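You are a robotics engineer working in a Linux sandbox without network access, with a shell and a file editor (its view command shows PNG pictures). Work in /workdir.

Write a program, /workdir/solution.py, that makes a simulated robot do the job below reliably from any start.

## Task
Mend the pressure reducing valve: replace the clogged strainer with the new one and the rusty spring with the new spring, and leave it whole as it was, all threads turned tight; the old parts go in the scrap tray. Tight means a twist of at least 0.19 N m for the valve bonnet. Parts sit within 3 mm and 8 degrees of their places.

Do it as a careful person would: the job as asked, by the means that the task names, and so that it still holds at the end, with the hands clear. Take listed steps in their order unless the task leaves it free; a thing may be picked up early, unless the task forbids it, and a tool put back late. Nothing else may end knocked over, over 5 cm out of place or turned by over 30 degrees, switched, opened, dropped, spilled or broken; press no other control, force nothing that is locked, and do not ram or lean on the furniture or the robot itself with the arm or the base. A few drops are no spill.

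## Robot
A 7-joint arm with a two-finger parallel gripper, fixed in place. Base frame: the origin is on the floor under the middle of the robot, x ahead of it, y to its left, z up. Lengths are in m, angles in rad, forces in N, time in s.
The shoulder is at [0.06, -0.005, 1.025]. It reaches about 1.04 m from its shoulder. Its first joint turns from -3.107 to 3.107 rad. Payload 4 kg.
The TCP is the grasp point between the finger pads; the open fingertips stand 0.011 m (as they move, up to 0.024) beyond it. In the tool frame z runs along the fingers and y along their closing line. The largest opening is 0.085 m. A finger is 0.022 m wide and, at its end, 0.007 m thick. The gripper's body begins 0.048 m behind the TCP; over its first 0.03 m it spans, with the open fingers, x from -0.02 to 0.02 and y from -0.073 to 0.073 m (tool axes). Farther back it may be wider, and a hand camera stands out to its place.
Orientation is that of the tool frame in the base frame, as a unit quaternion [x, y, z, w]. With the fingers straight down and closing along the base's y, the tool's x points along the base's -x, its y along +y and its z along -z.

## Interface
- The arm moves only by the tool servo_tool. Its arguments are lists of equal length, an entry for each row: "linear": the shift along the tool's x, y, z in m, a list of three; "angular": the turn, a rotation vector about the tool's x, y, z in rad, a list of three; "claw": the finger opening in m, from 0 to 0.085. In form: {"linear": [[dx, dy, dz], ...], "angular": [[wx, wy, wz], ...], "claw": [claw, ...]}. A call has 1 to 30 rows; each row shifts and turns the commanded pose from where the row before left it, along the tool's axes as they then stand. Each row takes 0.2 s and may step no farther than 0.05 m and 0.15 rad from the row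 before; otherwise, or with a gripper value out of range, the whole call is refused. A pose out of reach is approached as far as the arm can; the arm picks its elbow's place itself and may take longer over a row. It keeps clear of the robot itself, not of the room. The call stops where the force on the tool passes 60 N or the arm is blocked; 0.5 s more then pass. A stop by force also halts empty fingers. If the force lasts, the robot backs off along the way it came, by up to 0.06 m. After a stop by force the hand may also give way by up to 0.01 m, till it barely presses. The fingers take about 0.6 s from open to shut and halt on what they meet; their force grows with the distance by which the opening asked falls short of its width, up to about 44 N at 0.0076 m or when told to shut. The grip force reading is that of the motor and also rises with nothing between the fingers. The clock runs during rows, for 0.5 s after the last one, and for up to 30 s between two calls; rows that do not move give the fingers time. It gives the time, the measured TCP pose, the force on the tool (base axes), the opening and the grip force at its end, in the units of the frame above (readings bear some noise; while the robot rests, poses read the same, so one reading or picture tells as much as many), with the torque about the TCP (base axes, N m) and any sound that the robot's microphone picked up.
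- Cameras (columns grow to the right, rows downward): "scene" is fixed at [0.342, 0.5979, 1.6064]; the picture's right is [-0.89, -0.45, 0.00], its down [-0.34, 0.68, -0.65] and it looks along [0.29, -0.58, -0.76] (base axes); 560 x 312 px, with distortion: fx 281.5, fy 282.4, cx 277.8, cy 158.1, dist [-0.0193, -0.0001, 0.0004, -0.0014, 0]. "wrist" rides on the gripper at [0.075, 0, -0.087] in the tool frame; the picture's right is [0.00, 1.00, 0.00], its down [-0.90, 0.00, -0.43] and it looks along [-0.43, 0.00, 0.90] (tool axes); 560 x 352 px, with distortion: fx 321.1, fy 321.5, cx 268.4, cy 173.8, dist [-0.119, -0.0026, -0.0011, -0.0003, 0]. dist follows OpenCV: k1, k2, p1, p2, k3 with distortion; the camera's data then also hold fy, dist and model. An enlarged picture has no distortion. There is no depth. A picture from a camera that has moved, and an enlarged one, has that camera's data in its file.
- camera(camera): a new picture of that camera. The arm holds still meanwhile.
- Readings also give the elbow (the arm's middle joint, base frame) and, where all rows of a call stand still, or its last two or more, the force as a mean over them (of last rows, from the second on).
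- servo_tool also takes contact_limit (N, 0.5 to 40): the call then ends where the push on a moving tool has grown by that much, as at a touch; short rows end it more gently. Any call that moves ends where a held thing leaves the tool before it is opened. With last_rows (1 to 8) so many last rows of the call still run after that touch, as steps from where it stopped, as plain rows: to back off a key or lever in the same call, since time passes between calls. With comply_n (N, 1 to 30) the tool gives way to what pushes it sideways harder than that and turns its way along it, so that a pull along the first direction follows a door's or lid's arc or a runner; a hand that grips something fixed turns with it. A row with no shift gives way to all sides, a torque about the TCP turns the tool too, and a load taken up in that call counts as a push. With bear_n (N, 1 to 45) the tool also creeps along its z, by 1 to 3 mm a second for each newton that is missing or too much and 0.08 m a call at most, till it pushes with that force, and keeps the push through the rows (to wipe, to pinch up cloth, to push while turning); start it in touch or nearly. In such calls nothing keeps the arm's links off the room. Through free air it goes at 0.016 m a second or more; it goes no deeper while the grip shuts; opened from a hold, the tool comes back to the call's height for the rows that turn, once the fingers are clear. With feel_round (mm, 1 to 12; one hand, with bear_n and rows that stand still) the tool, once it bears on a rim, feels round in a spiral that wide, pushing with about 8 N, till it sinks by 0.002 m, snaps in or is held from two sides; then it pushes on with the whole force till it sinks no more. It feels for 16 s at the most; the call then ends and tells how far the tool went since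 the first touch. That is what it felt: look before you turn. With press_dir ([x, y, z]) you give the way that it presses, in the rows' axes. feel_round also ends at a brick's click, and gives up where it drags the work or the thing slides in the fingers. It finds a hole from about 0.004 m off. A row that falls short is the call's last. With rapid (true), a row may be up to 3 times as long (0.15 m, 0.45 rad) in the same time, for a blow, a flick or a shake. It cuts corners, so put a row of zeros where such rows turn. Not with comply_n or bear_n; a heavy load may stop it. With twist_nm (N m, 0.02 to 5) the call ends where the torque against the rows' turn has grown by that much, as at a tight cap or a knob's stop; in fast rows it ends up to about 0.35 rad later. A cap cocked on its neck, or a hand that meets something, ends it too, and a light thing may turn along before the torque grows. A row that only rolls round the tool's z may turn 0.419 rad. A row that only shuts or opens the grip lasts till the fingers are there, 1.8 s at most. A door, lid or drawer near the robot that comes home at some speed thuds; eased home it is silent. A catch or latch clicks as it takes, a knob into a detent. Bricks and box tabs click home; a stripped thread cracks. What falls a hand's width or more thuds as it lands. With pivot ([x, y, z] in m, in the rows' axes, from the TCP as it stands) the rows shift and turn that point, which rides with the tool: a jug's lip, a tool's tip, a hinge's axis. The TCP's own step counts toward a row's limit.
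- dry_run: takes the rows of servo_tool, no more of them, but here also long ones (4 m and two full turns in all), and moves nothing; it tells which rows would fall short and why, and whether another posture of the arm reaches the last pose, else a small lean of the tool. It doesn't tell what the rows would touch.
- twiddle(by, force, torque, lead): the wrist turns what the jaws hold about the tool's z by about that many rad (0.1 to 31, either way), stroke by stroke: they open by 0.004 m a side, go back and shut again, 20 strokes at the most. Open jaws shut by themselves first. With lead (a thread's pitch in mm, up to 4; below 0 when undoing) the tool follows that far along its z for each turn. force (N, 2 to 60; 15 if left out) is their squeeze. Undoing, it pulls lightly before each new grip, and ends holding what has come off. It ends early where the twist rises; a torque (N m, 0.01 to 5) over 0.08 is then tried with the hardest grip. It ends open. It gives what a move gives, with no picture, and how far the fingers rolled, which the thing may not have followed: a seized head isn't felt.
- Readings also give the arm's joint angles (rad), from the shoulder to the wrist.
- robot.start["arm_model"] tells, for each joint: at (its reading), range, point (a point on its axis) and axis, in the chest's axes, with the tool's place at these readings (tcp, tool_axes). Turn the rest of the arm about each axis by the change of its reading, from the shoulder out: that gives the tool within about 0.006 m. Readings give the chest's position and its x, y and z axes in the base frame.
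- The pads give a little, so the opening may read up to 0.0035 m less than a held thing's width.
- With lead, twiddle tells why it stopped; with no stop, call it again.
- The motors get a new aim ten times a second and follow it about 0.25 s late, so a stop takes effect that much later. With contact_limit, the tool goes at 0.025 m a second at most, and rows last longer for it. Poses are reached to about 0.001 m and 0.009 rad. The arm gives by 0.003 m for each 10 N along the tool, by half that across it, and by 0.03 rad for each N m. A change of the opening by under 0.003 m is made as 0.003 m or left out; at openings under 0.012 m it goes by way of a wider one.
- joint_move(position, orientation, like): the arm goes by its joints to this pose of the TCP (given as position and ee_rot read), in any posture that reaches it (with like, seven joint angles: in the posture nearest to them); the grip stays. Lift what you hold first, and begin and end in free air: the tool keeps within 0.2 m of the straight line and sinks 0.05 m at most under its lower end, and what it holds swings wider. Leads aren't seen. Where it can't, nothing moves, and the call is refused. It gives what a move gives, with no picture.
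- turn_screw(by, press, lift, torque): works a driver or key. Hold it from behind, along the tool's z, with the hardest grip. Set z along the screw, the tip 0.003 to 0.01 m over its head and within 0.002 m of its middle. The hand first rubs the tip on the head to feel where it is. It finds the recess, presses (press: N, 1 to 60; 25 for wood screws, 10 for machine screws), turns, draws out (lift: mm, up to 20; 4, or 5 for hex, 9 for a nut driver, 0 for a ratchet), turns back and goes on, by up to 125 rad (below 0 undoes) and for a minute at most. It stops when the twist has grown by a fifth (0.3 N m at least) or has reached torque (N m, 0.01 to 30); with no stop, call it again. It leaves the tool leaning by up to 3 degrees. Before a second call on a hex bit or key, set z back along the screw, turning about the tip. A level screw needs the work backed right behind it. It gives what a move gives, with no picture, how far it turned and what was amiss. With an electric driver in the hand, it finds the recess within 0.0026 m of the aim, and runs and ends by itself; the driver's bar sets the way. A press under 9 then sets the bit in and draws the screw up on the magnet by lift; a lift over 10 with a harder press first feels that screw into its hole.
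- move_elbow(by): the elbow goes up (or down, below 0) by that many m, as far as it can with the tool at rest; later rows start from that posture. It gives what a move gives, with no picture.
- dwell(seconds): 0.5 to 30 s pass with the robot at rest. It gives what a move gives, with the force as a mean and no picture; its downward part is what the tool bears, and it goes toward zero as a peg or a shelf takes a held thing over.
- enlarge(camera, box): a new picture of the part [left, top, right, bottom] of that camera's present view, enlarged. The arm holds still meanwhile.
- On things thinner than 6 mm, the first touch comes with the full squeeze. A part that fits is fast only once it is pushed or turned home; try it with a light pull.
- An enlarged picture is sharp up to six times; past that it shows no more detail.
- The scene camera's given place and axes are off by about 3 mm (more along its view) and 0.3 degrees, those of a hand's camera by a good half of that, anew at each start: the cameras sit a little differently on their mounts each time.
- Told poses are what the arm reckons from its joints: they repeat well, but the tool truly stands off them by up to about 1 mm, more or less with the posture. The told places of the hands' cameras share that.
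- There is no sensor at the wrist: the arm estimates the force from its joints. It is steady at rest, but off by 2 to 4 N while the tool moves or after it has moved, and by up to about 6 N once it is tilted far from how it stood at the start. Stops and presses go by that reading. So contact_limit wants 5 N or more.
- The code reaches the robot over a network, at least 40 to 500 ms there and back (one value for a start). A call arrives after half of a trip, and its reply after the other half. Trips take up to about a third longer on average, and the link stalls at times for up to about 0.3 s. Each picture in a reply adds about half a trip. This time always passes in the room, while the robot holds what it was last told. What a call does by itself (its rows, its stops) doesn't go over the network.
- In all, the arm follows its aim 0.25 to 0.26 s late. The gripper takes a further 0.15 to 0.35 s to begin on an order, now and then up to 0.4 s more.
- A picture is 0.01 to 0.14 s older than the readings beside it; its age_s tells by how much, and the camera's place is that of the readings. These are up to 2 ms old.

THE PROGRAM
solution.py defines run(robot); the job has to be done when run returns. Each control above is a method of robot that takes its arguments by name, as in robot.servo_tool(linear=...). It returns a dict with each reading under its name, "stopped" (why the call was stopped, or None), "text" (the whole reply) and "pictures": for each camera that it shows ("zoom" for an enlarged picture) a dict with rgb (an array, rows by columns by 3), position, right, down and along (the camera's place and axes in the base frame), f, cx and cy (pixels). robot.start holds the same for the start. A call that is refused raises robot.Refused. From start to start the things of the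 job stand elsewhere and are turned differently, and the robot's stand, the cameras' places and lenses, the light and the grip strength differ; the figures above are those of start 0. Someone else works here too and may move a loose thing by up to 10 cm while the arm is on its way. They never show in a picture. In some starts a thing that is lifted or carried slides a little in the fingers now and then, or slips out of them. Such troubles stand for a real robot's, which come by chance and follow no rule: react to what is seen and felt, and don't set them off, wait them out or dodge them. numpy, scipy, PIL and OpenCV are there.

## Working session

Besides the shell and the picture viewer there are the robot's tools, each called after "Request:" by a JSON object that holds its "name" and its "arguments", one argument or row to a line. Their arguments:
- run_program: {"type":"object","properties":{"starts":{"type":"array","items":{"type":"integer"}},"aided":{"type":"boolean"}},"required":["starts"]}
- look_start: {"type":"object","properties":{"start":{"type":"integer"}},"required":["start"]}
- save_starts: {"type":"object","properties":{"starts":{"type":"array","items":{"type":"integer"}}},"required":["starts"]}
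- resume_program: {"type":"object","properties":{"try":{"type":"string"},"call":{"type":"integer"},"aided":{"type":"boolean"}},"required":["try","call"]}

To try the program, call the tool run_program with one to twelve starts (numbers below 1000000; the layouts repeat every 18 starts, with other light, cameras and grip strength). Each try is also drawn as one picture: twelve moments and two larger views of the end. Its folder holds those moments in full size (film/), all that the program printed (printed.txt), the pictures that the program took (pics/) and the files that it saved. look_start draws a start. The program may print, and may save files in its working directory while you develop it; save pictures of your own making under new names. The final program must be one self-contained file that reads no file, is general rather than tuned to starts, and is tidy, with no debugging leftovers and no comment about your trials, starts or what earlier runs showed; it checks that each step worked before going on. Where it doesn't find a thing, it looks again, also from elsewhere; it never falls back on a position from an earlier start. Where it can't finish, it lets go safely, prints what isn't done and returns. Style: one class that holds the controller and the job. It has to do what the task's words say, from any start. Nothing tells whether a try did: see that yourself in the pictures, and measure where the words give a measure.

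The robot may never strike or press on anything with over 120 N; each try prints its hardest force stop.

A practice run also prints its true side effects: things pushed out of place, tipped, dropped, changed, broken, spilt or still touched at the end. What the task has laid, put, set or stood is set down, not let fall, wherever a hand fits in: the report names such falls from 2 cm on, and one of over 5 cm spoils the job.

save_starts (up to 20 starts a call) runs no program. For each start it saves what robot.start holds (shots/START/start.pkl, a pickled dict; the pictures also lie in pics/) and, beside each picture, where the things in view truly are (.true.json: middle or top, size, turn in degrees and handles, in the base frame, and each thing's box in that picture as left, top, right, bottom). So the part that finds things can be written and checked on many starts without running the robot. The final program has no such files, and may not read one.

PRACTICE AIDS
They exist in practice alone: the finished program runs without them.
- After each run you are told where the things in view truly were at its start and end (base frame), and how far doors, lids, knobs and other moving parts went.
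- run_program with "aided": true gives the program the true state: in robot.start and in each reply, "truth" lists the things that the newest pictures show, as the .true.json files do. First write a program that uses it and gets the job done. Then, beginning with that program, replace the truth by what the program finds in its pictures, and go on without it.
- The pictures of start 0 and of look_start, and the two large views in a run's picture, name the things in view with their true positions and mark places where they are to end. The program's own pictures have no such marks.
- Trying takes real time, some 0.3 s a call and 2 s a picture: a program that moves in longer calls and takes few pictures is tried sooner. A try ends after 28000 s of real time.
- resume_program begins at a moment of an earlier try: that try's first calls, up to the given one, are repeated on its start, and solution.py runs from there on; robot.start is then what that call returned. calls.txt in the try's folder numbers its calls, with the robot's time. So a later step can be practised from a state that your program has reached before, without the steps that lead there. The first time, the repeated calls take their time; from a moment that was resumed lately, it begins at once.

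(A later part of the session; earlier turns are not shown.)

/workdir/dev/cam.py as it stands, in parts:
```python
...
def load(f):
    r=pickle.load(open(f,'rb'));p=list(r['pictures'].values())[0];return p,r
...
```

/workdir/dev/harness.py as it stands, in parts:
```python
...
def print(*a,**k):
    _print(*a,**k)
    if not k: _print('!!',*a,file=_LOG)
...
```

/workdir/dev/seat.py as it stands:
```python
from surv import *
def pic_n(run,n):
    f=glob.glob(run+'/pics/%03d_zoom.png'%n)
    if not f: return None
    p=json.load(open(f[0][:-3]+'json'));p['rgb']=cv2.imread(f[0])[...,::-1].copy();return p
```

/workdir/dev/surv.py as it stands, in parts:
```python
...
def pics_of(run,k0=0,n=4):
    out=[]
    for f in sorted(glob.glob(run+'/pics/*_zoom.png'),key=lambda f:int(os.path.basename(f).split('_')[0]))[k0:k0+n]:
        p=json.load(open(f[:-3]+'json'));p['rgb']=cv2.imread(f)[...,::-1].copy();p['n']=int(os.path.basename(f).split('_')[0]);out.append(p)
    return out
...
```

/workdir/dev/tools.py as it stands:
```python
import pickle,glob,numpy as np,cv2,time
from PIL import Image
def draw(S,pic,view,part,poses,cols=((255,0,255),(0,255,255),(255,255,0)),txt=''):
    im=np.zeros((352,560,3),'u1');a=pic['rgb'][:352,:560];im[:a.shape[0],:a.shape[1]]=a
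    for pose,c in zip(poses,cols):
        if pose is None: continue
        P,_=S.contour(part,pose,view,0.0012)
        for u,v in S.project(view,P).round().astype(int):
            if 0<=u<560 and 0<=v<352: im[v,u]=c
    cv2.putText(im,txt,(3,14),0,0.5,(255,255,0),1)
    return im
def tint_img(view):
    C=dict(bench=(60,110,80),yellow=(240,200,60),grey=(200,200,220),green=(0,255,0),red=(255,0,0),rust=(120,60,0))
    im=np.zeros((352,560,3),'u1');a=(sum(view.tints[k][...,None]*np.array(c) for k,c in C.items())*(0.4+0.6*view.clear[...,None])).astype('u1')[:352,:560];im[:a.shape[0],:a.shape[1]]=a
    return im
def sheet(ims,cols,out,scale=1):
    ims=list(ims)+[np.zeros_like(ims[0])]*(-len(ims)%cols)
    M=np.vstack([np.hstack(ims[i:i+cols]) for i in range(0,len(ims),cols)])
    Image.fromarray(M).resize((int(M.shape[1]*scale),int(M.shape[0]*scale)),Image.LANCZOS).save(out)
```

Request:
{"name": "run_program", "arguments": {
  "starts": [155,156,157,158,159,160,161,162,163,164,165,166]
}}

```text
start 155: the program ran to its end; ended at 580 s after 289 calls; force stops 0; side effects: none; picture: runs/055_start155/film.png
truly, at the start (base frame, m): new strainer middle [0.571, 0.144, 0.774], turned -97.0 degrees; new spring middle [0.629, 0.006, 0.777], turned 163.0 degrees; valve bonnet middle [0.665, -0.16, 0.853], turned -90.0 degrees; scrap top [0.671, 0.312, 0.744], turned -87.0 degrees; reducing valve stand middle [0.665, -0.16, 0.775], turned -90.0 degrees
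truly, at the end (base frame, m): valve bonnet middle [0.665, -0.16, 0.853], turned -156.0 degrees; clogged strainer middle [0.7, 0.291, 0.761], turned -51.0 degrees; rusty spring middle [0.648, 0.291, 0.764], turned -48.0 degrees; scrap top [0.671, 0.312, 0.744], turned -87.0 degrees; spares board middle [0.686, 0.083, 0.748], turned -91.0 degrees; reducing valve stand middle [0.665, -0.16, 0.775], turned -90.0 degrees
The bonnet was turned 4.00 times, up to 1.07 N m.
The valve is mended.

start 156: the program ran to its end; ended at 506 s after 289 calls; force stops 0; side effects: none; picture: runs/055_start156/film.png
truly, at the start (base frame, m): new strainer middle [0.581, 0.049, 0.774], turned 119.0 degrees; new spring middle [0.551, -0.058, 0.777], turned -95.0 degrees; valve bonnet middle [0.615, -0.26, 0.853], turned -90.0 degrees; scrap top [0.635, 0.218, 0.744], turned -87.0 degrees; reducing valve stand middle [0.615, -0.26, 0.775], turned -90.0 degrees; spares board middle [0.634, -0.025, 0.748], turned -95.0 degrees
truly, at the end (base frame, m): valve bonnet middle [0.615, -0.26, 0.853], turned -155.0 degrees; clogged strainer middle [0.652, 0.194, 0.761], turned -46.0 degrees; rusty spring middle [0.601, 0.194, 0.764], turned -46.0 degrees; scrap top [0.635, 0.218, 0.744], turned -87.0 degrees; spares board middle [0.634, -0.025, 0.748], turned -95.0 degrees
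The bonnet was turned 4.01 times, up to 0.60 N m.
The valve is mended.

start 157: the program ran to its end; ended at 776 s after 330 calls; force stops 0; side effects: none; picture: runs/055_start157/film.png
truly, at the start (base frame, m): new strainer middle [0.476, 0.104, 0.774], turned -11.0 degrees; new spring middle [0.415, 0.13, 0.777], turned -16.0 degrees; valve bonnet middle [0.515, -0.16, 0.853], turned -90.0 degrees; scrap top [0.471, 0.29, 0.744], turned -91.0 degrees; reducing valve stand middle [0.515, -0.16, 0.775], turned -90.0 degrees
truly, at the end (base frame, m): valve bonnet middle [0.515, -0.16, 0.853], turned 37.0 degrees; clogged strainer middle [0.465, 0.27, 0.761], turned -38.0 degrees; rusty spring middle [0.517, 0.27, 0.764], turned -40.0 degrees; scrap top [0.471, 0.29, 0.744], turned -91.0 degrees; spares board middle [0.523, 0.087, 0.748], turned -85.0 degrees; reducing valve stand middle [0.515, -0.16, 0.775], turned -90.0 degrees; reducing valve leaflet middle [0.796, 0.123, 0.873], turned -81.0 degrees
168 s: the valve bonnet slipped out of the fingers
The bonnet was turned 4.04 times, up to 0.62 N m.
The valve is mended.

start 158: the program ran to its end; ended at 603 s after 313 calls; force stops 0; side effects: none; picture: runs/055_start158/film.png
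truly, at the start (base frame, m): new strainer middle [0.583, 0.071, 0.774], turned 5.0 degrees; new spring middle [0.634, 0.013, 0.777], turned -86.0 degrees; valve bonnet middle [0.665, -0.16, 0.853], turned -90.0 degrees; scrap top [0.658, 0.312, 0.744], turned -58.0 degrees
truly, at the end (base frame, m): valve bonnet middle [0.665, -0.16, 0.853], turned -158.0 degrees; clogged strainer middle [0.672, 0.295, 0.761], turned -50.0 degrees; rusty spring middle [0.628, 0.271, 0.764], turned -45.0 degrees; scrap top [0.658, 0.312, 0.744], turned -58.0 degrees; spares board middle [0.686, 0.079, 0.748], turned -91.0 degrees; reducing valve stand middle [0.665, -0.16, 0.775], turned -90.0 degrees
246 s: the valve cartridge slipped out of the fingers
The bonnet was turned 4.01 times, up to 0.88 N m.
The valve is mended.

start 159: the program ran to its end; ended at 607 s after 346 calls; force stops 0; side effects: none; picture: runs/055_start159/film.png
truly, at the start (base frame, m): new strainer middle [0.458, 0.153, 0.774], turned 150.0 degrees; new spring middle [0.482, 0.029, 0.752], turned 4.0 degrees; valve bonnet middle [0.515, -0.11, 0.853], turned -90.0 degrees; scrap top [0.474, 0.368, 0.744], turned -95.0 degrees; spares board middle [0.502, 0.137, 0.748], turned -93.0 degrees
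truly, at the end (base frame, m): valve bonnet middle [0.515, -0.11, 0.853], turned -162.0 degrees; clogged strainer middle [0.468, 0.342, 0.761], turned -37.0 degrees; rusty spring middle [0.52, 0.338, 0.764], turned -40.0 degrees; scrap top [0.474, 0.368, 0.744], turned -95.0 degrees; reducing valve stand middle [0.515, -0.11, 0.775], turned -90.0 degrees; spares board middle [0.502, 0.137, 0.748], turned -93.0 degrees; reducing valve leaflet middle [0.809, 0.017, 0.873], turned -75.0 degrees
278 s: the new strainer is not where it was
The bonnet was turned 4.16 times, up to 0.55 N m.
The valve is mended.

start 160: the program ran to its end; ended at 492 s after 295 calls; force stops 0; side effects: none; picture: runs/055_start160/film.png
truly, at the start (base frame, m): new strainer middle [0.567, 0.048, 0.774], turned 179.0 degrees; new spring middle [0.514, -0.001, 0.777], turned 14.0 degrees; valve bonnet middle [0.615, -0.21, 0.853], turned -90.0 degrees; scrap top [0.575, 0.271, 0.744], turned -86.0 degrees
truly, at the end (base frame, m): valve bonnet middle [0.615, -0.21, 0.853], turned -155.0 degrees; clogged strainer middle [0.624, 0.297, 0.761], turned -41.0 degrees; rusty spring middle [0.566, 0.309, 0.764], turned -44.0 degrees; scrap top [0.575, 0.271, 0.744], turned -86.0 degrees; spares board middle [0.614, 0.037, 0.748], turned -86.0 degrees
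The bonnet was turned 4.08 times, up to 0.63 N m.
The valve is mended.

start 161: the program ran to its end; ended at 600 s after 301 calls; force stops 0; side effects: none; picture: runs/055_start161/film.png
truly, at the start (base frame, m): new strainer middle [0.605, 0.07, 0.774], turned -179.0 degrees; new spring middle [0.669, 0.07, 0.777], turned -111.0 degrees; valve bonnet middle [0.715, -0.21, 0.853], turned -90.0 degrees; scrap top [0.683, 0.27, 0.744], turned -84.0 degrees; spares board middle [0.72, 0.039, 0.748], turned -95.0 degrees
truly, at the end (base frame, m): valve bonnet middle [0.715, -0.21, 0.853], turned -155.0 degrees; clogged strainer middle [0.72, 0.25, 0.761], turned -51.0 degrees; rusty spring middle [0.676, 0.246, 0.764], turned -50.0 degrees; scrap top [0.683, 0.27, 0.744], turned -84.0 degrees; spares board middle [0.72, 0.039, 0.748], turned -95.0 degrees
328 s: the valve cartridge is not where it was
The bonnet was turned 4.01 times, up to 0.90 N m.
The valve is mended.

start 162: the program ran to its end; ended at 485 s after 294 calls; force stops 0; side effects: none; picture: runs/055_start162/film.png
truly, at the start (base frame, m): new strainer middle [0.56, 0.128, 0.774], turned -139.0 degrees; new spring middle [0.624, 0.012, 0.777], turned 49.0 degrees; valve bonnet middle [0.665, -0.16, 0.853], turned -90.0 degrees; scrap top [0.665, 0.305, 0.744], turned -62.0 degrees
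truly, at the end (base frame, m): valve bonnet middle [0.665, -0.16, 0.853], turned -157.0 degrees; clogged strainer middle [0.681, 0.286, 0.761], turned -51.0 degrees; rusty spring middle [0.633, 0.262, 0.764], turned -50.0 degrees; scrap top [0.665, 0.305, 0.744], turned -62.0 degrees; spares board middle [0.656, 0.066, 0.748], turned -85.0 degrees; reducing valve stand middle [0.665, -0.16, 0.775], turned -90.0 degrees
The bonnet was turned 4.01 times, up to 0.62 N m.
The valve is mended.

start 163: the program ran to its end; ended at 651 s after 363 calls; force stops 0; side effects: none; picture: runs/055_start163/film.png
truly, at the start (base frame, m): new strainer middle [0.406, 0.041, 0.774], turned -30.0 degrees; new spring middle [0.447, 0.125, 0.752], turned -3.0 degrees; valve bonnet middle [0.515, -0.21, 0.853], turned -90.0 degrees; scrap top [0.517, 0.223, 0.744], turned -95.0 degrees; spares board middle [0.52, 0.018, 0.748], turned -86.0 degrees
truly, at the end (base frame, m): valve bonnet middle [0.515, -0.21, 0.853], turned -156.0 degrees; clogged strainer middle [0.476, 0.202, 0.761], turned -39.0 degrees; rusty spring middle [0.528, 0.201, 0.764], turned -42.0 degrees; scrap top [0.517, 0.223, 0.744], turned -95.0 degrees; spares board middle [0.52, 0.018, 0.748], turned -86.0 degrees; reducing valve stand middle [0.515, -0.21, 0.775], turned -90.0 degrees; reducing valve leaflet middle [0.819, 0.083, 0.873], turned -84.0 degrees
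290 s: the valve cartridge is not where it was
370 s: the new spring is not where it was
411 s: the new spring is not where it was
The bonnet was turned 4.01 times, up to 0.80 N m.
The valve is mended.

start 164: the program ran to its end; ended at 552 s after 326 calls; force stops 0; side effects: none; picture: runs/055_start164/film.png
truly, at the start (base frame, m): new strainer middle [0.533, 0.127, 0.774], turned 102.0 degrees; new spring middle [0.47, 0.04, 0.777], turned 146.0 degrees; valve bonnet middle [0.565, -0.16, 0.853], turned -90.0 degrees; scrap top [0.575, 0.308, 0.744], turned -70.0 degrees
truly, at the end (base frame, m): valve bonnet middle [0.565, -0.16, 0.853], turned -156.0 degrees; clogged strainer middle [0.592, 0.29, 0.761], turned -44.0 degrees; rusty spring middle [0.54, 0.274, 0.764], turned -42.0 degrees; scrap top [0.575, 0.308, 0.744], turned -70.0 degrees; spares board middle [0.57, 0.091, 0.748], turned -87.0 degrees; reducing valve stand middle [0.565, -0.16, 0.775], turned -90.0 degrees
286 s: the valve cartridge is not where it was
The bonnet was turned 4.00 times, up to 1.01 N m.
The valve is mended.

start 165: the program ran to its end; ended at 701 s after 354 calls; force stops 0; side effects: none; picture: runs/055_start165/film.png
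truly, at the start (base frame, m): new strainer middle [0.508, 0.126, 0.774], turned -105.0 degrees; new spring middle [0.504, 0.022, 0.752], turned -10.0 degrees; valve bonnet middle [0.615, -0.11, 0.853], turned -90.0 degrees; scrap top [0.584, 0.352, 0.744], turned -95.0 degrees; reducing valve stand middle [0.615, -0.11, 0.775], turned -90.0 degrees
truly, at the end (base frame, m): valve bonnet middle [0.615, -0.11, 0.853], turned -157.0 degrees; clogged strainer middle [0.569, 0.366, 0.761], turned -43.0 degrees; rusty spring middle [0.609, 0.33, 0.756], turned -58.0 degrees; scrap top [0.584, 0.352, 0.744], turned -95.0 degrees; reducing valve stand middle [0.615, -0.11, 0.775], turned -90.0 degrees; spares board middle [0.606, 0.121, 0.748], turned -98.0 degrees
223 s: the rusty spring slipped out of the fingers
The bonnet was turned 4.02 times, up to 0.67 N m.
The valve is mended.

start 166: the program ran to its end; ended at 556 s after 308 calls; force stops 0; side effects: none; picture: runs/055_start166/film.png
truly, at the start (base frame, m): new strainer middle [0.427, 0.086, 0.759], turned -84.0 degrees; new spring middle [0.518, 0.041, 0.777], turned -84.0 degrees; valve bonnet middle [0.565, -0.16, 0.853], turned -90.0 degrees; scrap top [0.546, 0.309, 0.744], turned -64.0 degrees; reducing valve stand middle [0.565, -0.16, 0.775], turned -90.0 degrees
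truly, at the end (base frame, m): valve bonnet middle [0.565, -0.16, 0.853], turned -158.0 degrees; clogged strainer middle [0.564, 0.29, 0.761], turned -42.0 degrees; rusty spring middle [0.516, 0.274, 0.764], turned -41.0 degrees; scrap top [0.546, 0.309, 0.744], turned -64.0 degrees; spares board middle [0.594, 0.088, 0.748], turned -84.0 degrees; reducing valve stand middle [0.565, -0.16, 0.775], turned -90.0 degrees
The bonnet was turned 4.01 times, up to 0.77 N m.
The valve is mended.
```

```bash
cd /workdir/dev; ls ../runs/055_start157/film; python - <<'EOF'
from tools import *
ims=[]
for n in range(155,167):
    a=cv2.imread('../runs/055_start%d/film.png'%n)[...,::-1]
    f=sorted(glob.glob('../runs/055_start%d/film/*'%n))
    f=[x for x in f if x.endswith('.png') or x.endswith('.jpg')]
    b=cv2.imread(f[-1])[...,::-1];b=cv2.resize(b,(460,260)).copy();cv2.putText(b,str(n),(3,16),0,0.6,(255,0,0),2);ims.append(b)
sheet(ims,3,'a.png')
EOF
```

```text
00_0s.png
01_30s.png
02_56s.png
03_92s.png
04_118s.png
05_150s.png
06_179s.png
07_294s.png
08_415s.png
09_515s.png
10_639s.png
11_776s.png
```

View /workdir/dev/a.png

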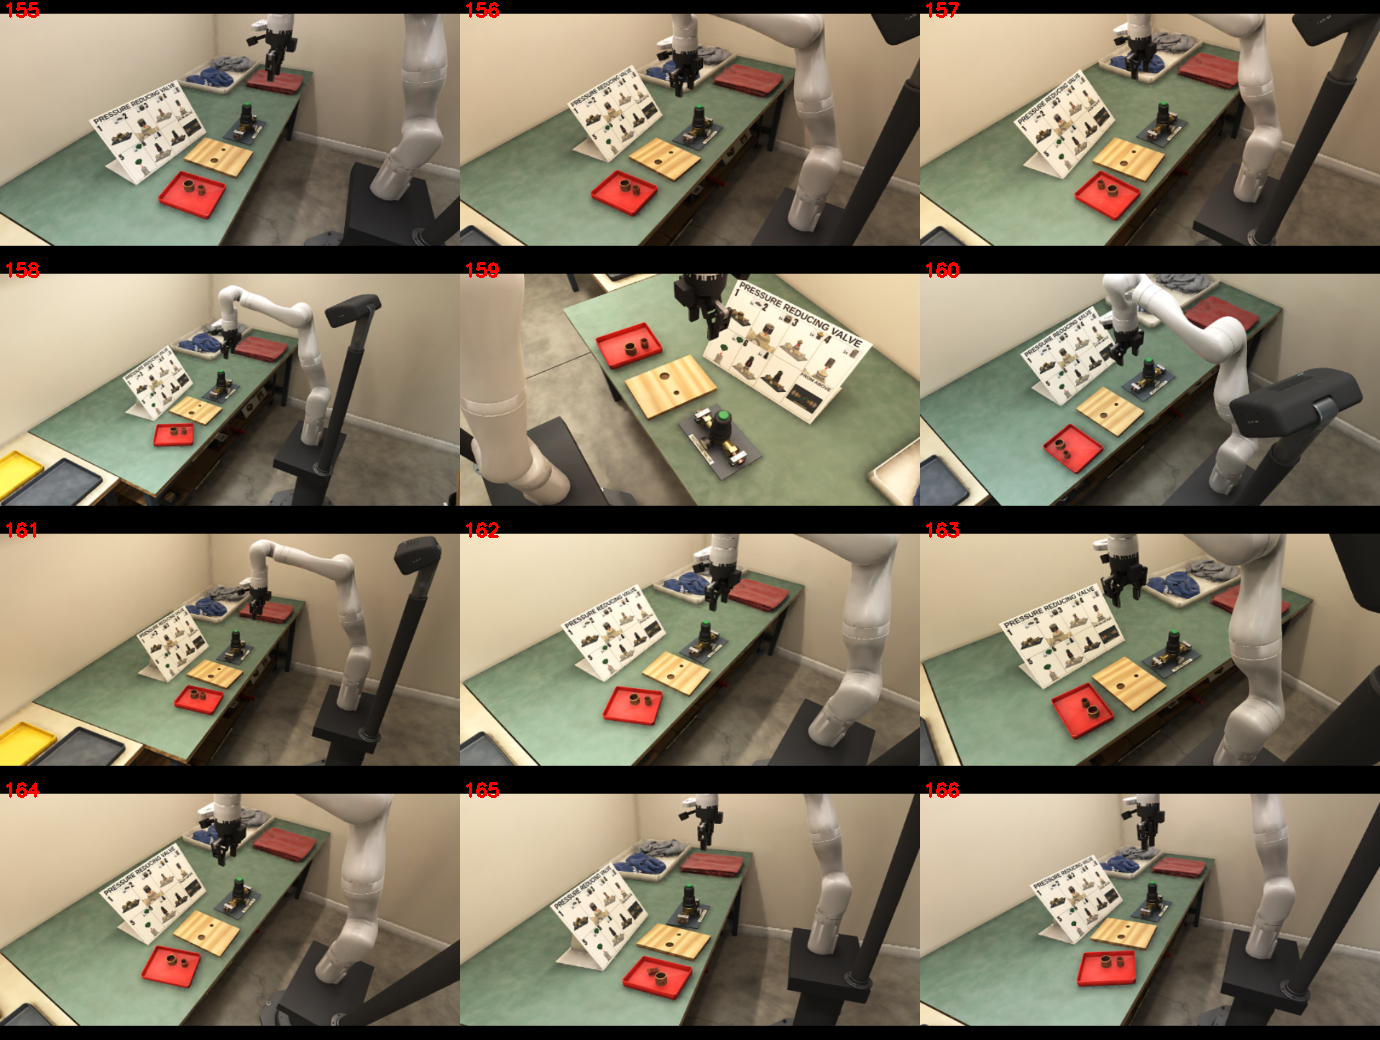

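View /workdir/runs/055_start157/film.png

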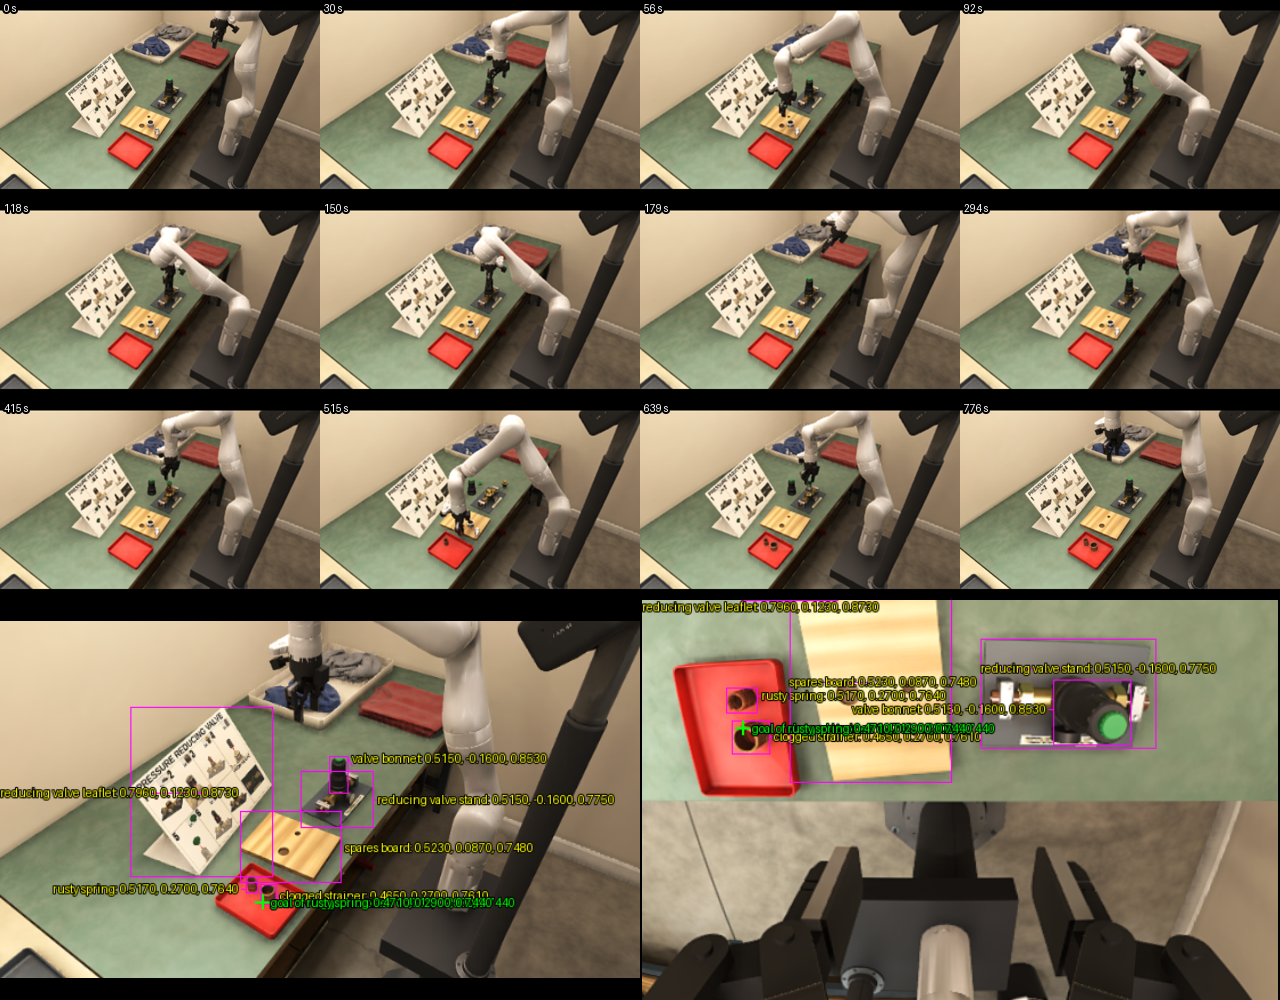

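Request:
{"name": "run_program", "arguments": {
  "starts": [70021,70022,70023,70024,70025,70026,70027,70028,70029,70030,70031,70032]
}}

```text
start 70021: the program ran to its end; ended at 647 s after 381 calls; force stops 0; side effects: none; picture: runs/056_start70021/film.png
truly, at the start (base frame, m): new strainer middle [0.406, 0.041, 0.774], turned -30.0 degrees; new spring middle [0.447, 0.125, 0.752], turned -3.0 degrees; valve bonnet middle [0.515, -0.21, 0.853], turned -90.0 degrees; scrap top [0.517, 0.223, 0.744], turned -95.0 degrees
truly, at the end (base frame, m): valve bonnet middle [0.515, -0.21, 0.853], turned -155.0 degrees; clogged strainer middle [0.508, 0.198, 0.761], turned -41.0 degrees; rusty spring middle [0.56, 0.198, 0.764], turned -47.0 degrees; scrap top [0.517, 0.223, 0.744], turned -95.0 degrees; spares board middle [0.52, 0.018, 0.748], turned -86.0 degrees; reducing valve stand middle [0.515, -0.21, 0.775], turned -90.0 degrees; reducing valve leaflet middle [0.819, 0.083, 0.873], turned -84.0 degrees
307 s: the valve cartridge is not where it was
380 s: the new spring is not where it was
The bonnet was turned 4.07 times, up to 0.66 N m.
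The valve is mended.

start 70022: the program ran to its end; ended at 488 s after 284 calls; force stops 0; side effects: none; picture: runs/056_start70022/film.png
truly, at the start (base frame, m): new strainer middle [0.533, 0.127, 0.774], turned 102.0 degrees; new spring middle [0.47, 0.041, 0.777], turned 146.0 degrees; valve bonnet middle [0.565, -0.16, 0.853], turned -90.0 degrees; scrap top [0.575, 0.308, 0.744], turned -69.0 degrees; reducing valve stand middle [0.565, -0.16, 0.775], turned -90.0 degrees
truly, at the end (base frame, m): valve bonnet middle [0.565, -0.16, 0.853], turned -156.0 degrees; clogged strainer middle [0.581, 0.286, 0.761], turned -44.0 degrees; rusty spring middle [0.533, 0.269, 0.764], turned -43.0 degrees; scrap top [0.575, 0.308, 0.744], turned -69.0 degrees; spares board middle [0.57, 0.091, 0.748], turned -87.0 degrees; reducing valve stand middle [0.565, -0.16, 0.775], turned -90.0 degrees
The bonnet was turned 4.00 times, up to 1.06 N m.
The valve is mended.

start 70023: the program ran to its end; ended at 572 s after 307 calls; force stops 0; side effects: none; picture: runs/056_start70023/film.png
truly, at the start (base frame, m): new strainer middle [0.508, 0.126, 0.774], turned -105.0 degrees; new spring middle [0.504, 0.022, 0.752], turned -10.0 degrees; valve bonnet middle [0.615, -0.11, 0.853], turned -90.0 degrees; scrap top [0.584, 0.352, 0.744], turned -95.0 degrees; reducing valve stand middle [0.615, -0.11, 0.775], turned -90.0 degrees
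truly, at the end (base frame, m): valve bonnet middle [0.615, -0.11, 0.853], turned -158.0 degrees; clogged strainer middle [0.564, 0.329, 0.761], turned -46.0 degrees; rusty spring middle [0.616, 0.326, 0.764], turned -48.0 degrees; scrap top [0.584, 0.352, 0.744], turned -95.0 degrees; reducing valve stand middle [0.615, -0.11, 0.775], turned -90.0 degrees; spares board middle [0.606, 0.121, 0.748], turned -98.0 degrees
The bonnet was turned 4.03 times, up to 0.61 N m.
The valve is mended.

start 70024: the program ran to its end; ended at 530 s after 314 calls; force stops 0; side effects: none; picture: runs/056_start70024/film.png
truly, at the start (base frame, m): new strainer middle [0.427, 0.086, 0.759], turned -84.0 degrees; new spring middle [0.518, 0.041, 0.777], turned -84.0 degrees; valve bonnet middle [0.565, -0.16, 0.853], turned -90.0 degrees; scrap top [0.546, 0.309, 0.744], turned -64.0 degrees; reducing valve stand middle [0.565, -0.16, 0.775], turned -90.0 degrees; spares board middle [0.594, 0.088, 0.748], turned -84.0 degrees
truly, at the end (base frame, m): valve bonnet middle [0.565, -0.16, 0.853], turned -156.0 degrees; clogged strainer middle [0.561, 0.29, 0.761], turned -43.0 degrees; rusty spring middle [0.513, 0.271, 0.764], turned -41.0 degrees; scrap top [0.546, 0.309, 0.744], turned -64.0 degrees; spares board middle [0.594, 0.088, 0.748], turned -84.0 degrees; reducing valve stand middle [0.565, -0.16, 0.775], turned -90.0 degrees
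The bonnet was turned 4.00 times, up to 0.62 N m.
The valve is mended.

start 70025: the program ran to its end; ended at 733 s after 439 calls; force stops 0; side effects: none; picture: runs/056_start70025/film.png
truly, at the start (base frame, m): new strainer middle [0.567, 0.134, 0.774], turned -83.0 degrees; new spring middle [0.505, 0.038, 0.777], turned 93.0 degrees; valve bonnet middle [0.615, -0.16, 0.853], turned -90.0 degrees; scrap top [0.622, 0.322, 0.744], turned -86.0 degrees
truly, at the end (base frame, m): valve bonnet middle [0.615, -0.16, 0.853], turned -157.0 degrees; clogged strainer middle [0.668, 0.302, 0.761], turned -47.0 degrees; rusty spring middle [0.553, 0.348, 0.764], turned -46.0 degrees; scrap top [0.622, 0.322, 0.744], turned -86.0 degrees; spares board middle [0.621, 0.08, 0.748], turned -96.0 degrees; reducing valve stand middle [0.615, -0.16, 0.775], turned -90.0 degrees
307 s: the valve cartridge slipped out of the fingers
408 s: the spring plate is not where it was
498 s: the spring plate is not where it was
553 s: the spring plate is not where it was
The bonnet was turned 4.00 times, up to 0.72 N m.
The valve is mended.

start 70026: the program ran to its end; ended at 581 s after 308 calls; force stops 0; side effects: none; picture: runs/056_start70026/film.png
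truly, at the start (base frame, m): new strainer middle [0.567, 0.19, 0.774], turned 75.0 degrees; new spring middle [0.573, 0.101, 0.777], turned 107.0 degrees; valve bonnet middle [0.665, -0.11, 0.853], turned -90.0 degrees; scrap top [0.704, 0.321, 0.744], turned -88.0 degrees
truly, at the end (base frame, m): valve bonnet middle [0.665, -0.11, 0.853], turned -157.0 degrees; clogged strainer middle [0.675, 0.347, 0.761], turned 35.0 degrees; rusty spring middle [0.665, 0.298, 0.764], turned -53.0 degrees; scrap top [0.704, 0.321, 0.744], turned -88.0 degrees; reducing valve stand middle [0.665, -0.11, 0.775], turned -90.0 degrees
399 s: the valve bonnet is not where it was
The bonnet was turned 4.02 times, up to 0.84 N m.
The valve is mended.

start 70027: the program ran to its end; ended at 500 s after 298 calls; force stops 0; side effects: none; picture: runs/056_start70027/film.png
truly, at the start (base frame, m): new strainer middle [0.633, -0.014, 0.774], turned 179.0 degrees; new spring middle [0.569, -0.076, 0.777], turned -38.0 degrees; valve bonnet middle [0.665, -0.26, 0.853], turned -90.0 degrees; scrap top [0.67, 0.197, 0.744], turned -68.0 degrees
truly, at the end (base frame, m): valve bonnet middle [0.665, -0.26, 0.853], turned -153.0 degrees; clogged strainer middle [0.684, 0.18, 0.761], turned -50.0 degrees; rusty spring middle [0.637, 0.159, 0.764], turned -52.0 degrees; scrap top [0.671, 0.197, 0.744], turned -68.0 degrees; spares board middle [0.686, -0.019, 0.748], turned -89.0 degrees
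The bonnet was turned 3.99 times, up to 0.42 N m.
The valve is mended.

start 70028: the program ran to its end; ended at 583 s after 307 calls; force stops 0; side effects: none; picture: runs/056_start70028/film.png
truly, at the start (base frame, m): new strainer middle [0.59, 0.108, 0.774], turned 41.0 degrees; new spring middle [0.631, -0.027, 0.777], turned 132.0 degrees; valve bonnet middle [0.665, -0.21, 0.853], turned -90.0 degrees; scrap top [0.64, 0.274, 0.744], turned -86.0 degrees
truly, at the end (base frame, m): valve bonnet middle [0.665, -0.21, 0.853], turned -156.0 degrees; clogged strainer middle [0.61, 0.25, 0.761], turned -47.0 degrees; rusty spring middle [0.657, 0.253, 0.764], turned -48.0 degrees; scrap top [0.64, 0.274, 0.744], turned -86.0 degrees; spares board middle [0.675, 0.025, 0.748], turned -90.0 degrees
298 s: the new strainer is not where it was
The bonnet was turned 4.00 times, up to 1.10 N m.
The valve is mended.

start 70029: the program ran to its end; ended at 474 s after 290 calls; force stops 0; side effects: none; picture: runs/056_start70029/film.png
truly, at the start (base frame, m): new strainer middle [0.507, 0.09, 0.774], turned -3.0 degrees; new spring middle [0.533, -0.055, 0.777], turned -152.0 degrees; valve bonnet middle [0.615, -0.21, 0.853], turned -90.0 degrees; scrap top [0.63, 0.254, 0.744], turned -74.0 degrees
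truly, at the end (base frame, m): valve bonnet middle [0.615, -0.21, 0.853], turned -160.0 degrees; clogged strainer middle [0.638, 0.235, 0.761], turned -42.0 degrees; rusty spring middle [0.59, 0.218, 0.764], turned -48.0 degrees; scrap top [0.63, 0.254, 0.744], turned -74.0 degrees; spares board middle [0.627, 0.03, 0.748], turned -89.0 degrees
The bonnet was turned 4.00 times, up to 0.67 N m.
The valve is mended.

start 70030: the program ran to its end; ended at 605 s after 300 calls; force stops 0; side effects: none; picture: runs/056_start70030/film.png
truly, at the start (base frame, m): new strainer middle [0.48, 0.047, 0.774], turned 105.0 degrees; new spring middle [0.423, -0.002, 0.777], turned 116.0 degrees; valve bonnet middle [0.515, -0.21, 0.853], turned -90.0 degrees; scrap top [0.503, 0.259, 0.744], turned -89.0 degrees; spares board middle [0.527, 0.039, 0.748], turned -85.0 degrees
truly, at the end (base frame, m): valve bonnet middle [0.515, -0.21, 0.853], turned -155.0 degrees; clogged strainer middle [0.469, 0.234, 0.761], turned -35.0 degrees; rusty spring middle [0.517, 0.238, 0.764], turned -38.0 degrees; scrap top [0.503, 0.259, 0.744], turned -89.0 degrees; spares board middle [0.527, 0.039, 0.748], turned -85.0 degrees; reducing valve leaflet middle [0.792, 0.031, 0.873], turned -91.0 degrees; reducing valve stand middle [0.515, -0.21, 0.775], turned -90.0 degrees
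310 s: the new strainer is not where it was
The bonnet was turned 4.01 times, up to 0.62 N m.
The valve is mended.

start 70031: the program ran to its end; ended at 492 s after 300 calls; force stops 0; side effects: none; picture: runs/056_start70031/film.png
truly, at the start (base frame, m): new strainer middle [0.571, 0.144, 0.774], turned -97.0 degrees; new spring middle [0.629, 0.006, 0.777], turned 163.0 degrees; valve bonnet middle [0.665, -0.16, 0.853], turned -90.0 degrees; scrap top [0.671, 0.312, 0.744], turned -87.0 degrees; reducing valve stand middle [0.665, -0.16, 0.775], turned -90.0 degrees
truly, at the end (base frame, m): valve bonnet middle [0.665, -0.16, 0.853], turned -156.0 degrees; clogged strainer middle [0.625, 0.285, 0.761], turned -48.0 degrees; rusty spring middle [0.665, 0.294, 0.764], turned -49.0 degrees; scrap top [0.671, 0.312, 0.744], turned -87.0 degrees; spares board middle [0.686, 0.083, 0.748], turned -91.0 degrees; reducing valve stand middle [0.665, -0.16, 0.775], turned -90.0 degrees
The bonnet was turned 4.01 times, up to 0.62 N m.
The valve is mended.

start 70032: the program ran to its end; ended at 561 s after 288 calls; force stops 0; side effects: none; picture: runs/056_start70032/film.png
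truly, at the start (base frame, m): new strainer middle [0.581, 0.049, 0.774], turned 119.0 degrees; new spring middle [0.551, -0.058, 0.777], turned -95.0 degrees; valve bonnet middle [0.615, -0.26, 0.853], turned -90.0 degrees; scrap top [0.635, 0.218, 0.744], turned -87.0 degrees; reducing valve stand middle [0.615, -0.26, 0.775], turned -90.0 degrees; spares board middle [0.634, -0.025, 0.748], turned -95.0 degrees
truly, at the end (base frame, m): valve bonnet middle [0.615, -0.26, 0.853], turned -155.0 degrees; clogged strainer middle [0.668, 0.198, 0.761], turned -47.0 degrees; rusty spring middle [0.617, 0.197, 0.764], turned -46.0 degrees; scrap top [0.635, 0.218, 0.744], turned -87.0 degrees; spares board middle [0.634, -0.025, 0.748], turned -95.0 degrees
The bonnet was turned 4.02 times, up to 0.58 N m.
The valve is mended.
```

```bash
cd /workdir/dev; cat > d9.py <<'EOF'
from seat import *
run='../runs/056_start70025'
calls=[l.split() for l in open(run+'/calls.txt') if l.strip()]
en=[c for c in calls if c[3]=='enlarge']
fs=sorted(glob.glob(run+'/pics/*_zoom.png'),key=lambda f:int(os.path.basename(f).split('_')[0]))
print(len(en),len(fs))
ims=[]
for c,f in zip(en,fs):
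    t=float(c[1]);p=json.load(open(f[:-3]+'json'))
    if 400<t<625 and p['f']>300:
        a=cv2.resize(cv2.imread(f)[...,::-1],(280,176),interpolation=cv2.INTER_AREA).copy();cv2.putText(a,'%.0f s #%s'%(t,os.path.basename(f)[:3]),(2,14),0,0.5,(255,255,0),1);ims.append(a)
print(len(ims));sheet(ims[:30],5,'a.png')
EOF
python d9.py
```

```text
129 129
34
```

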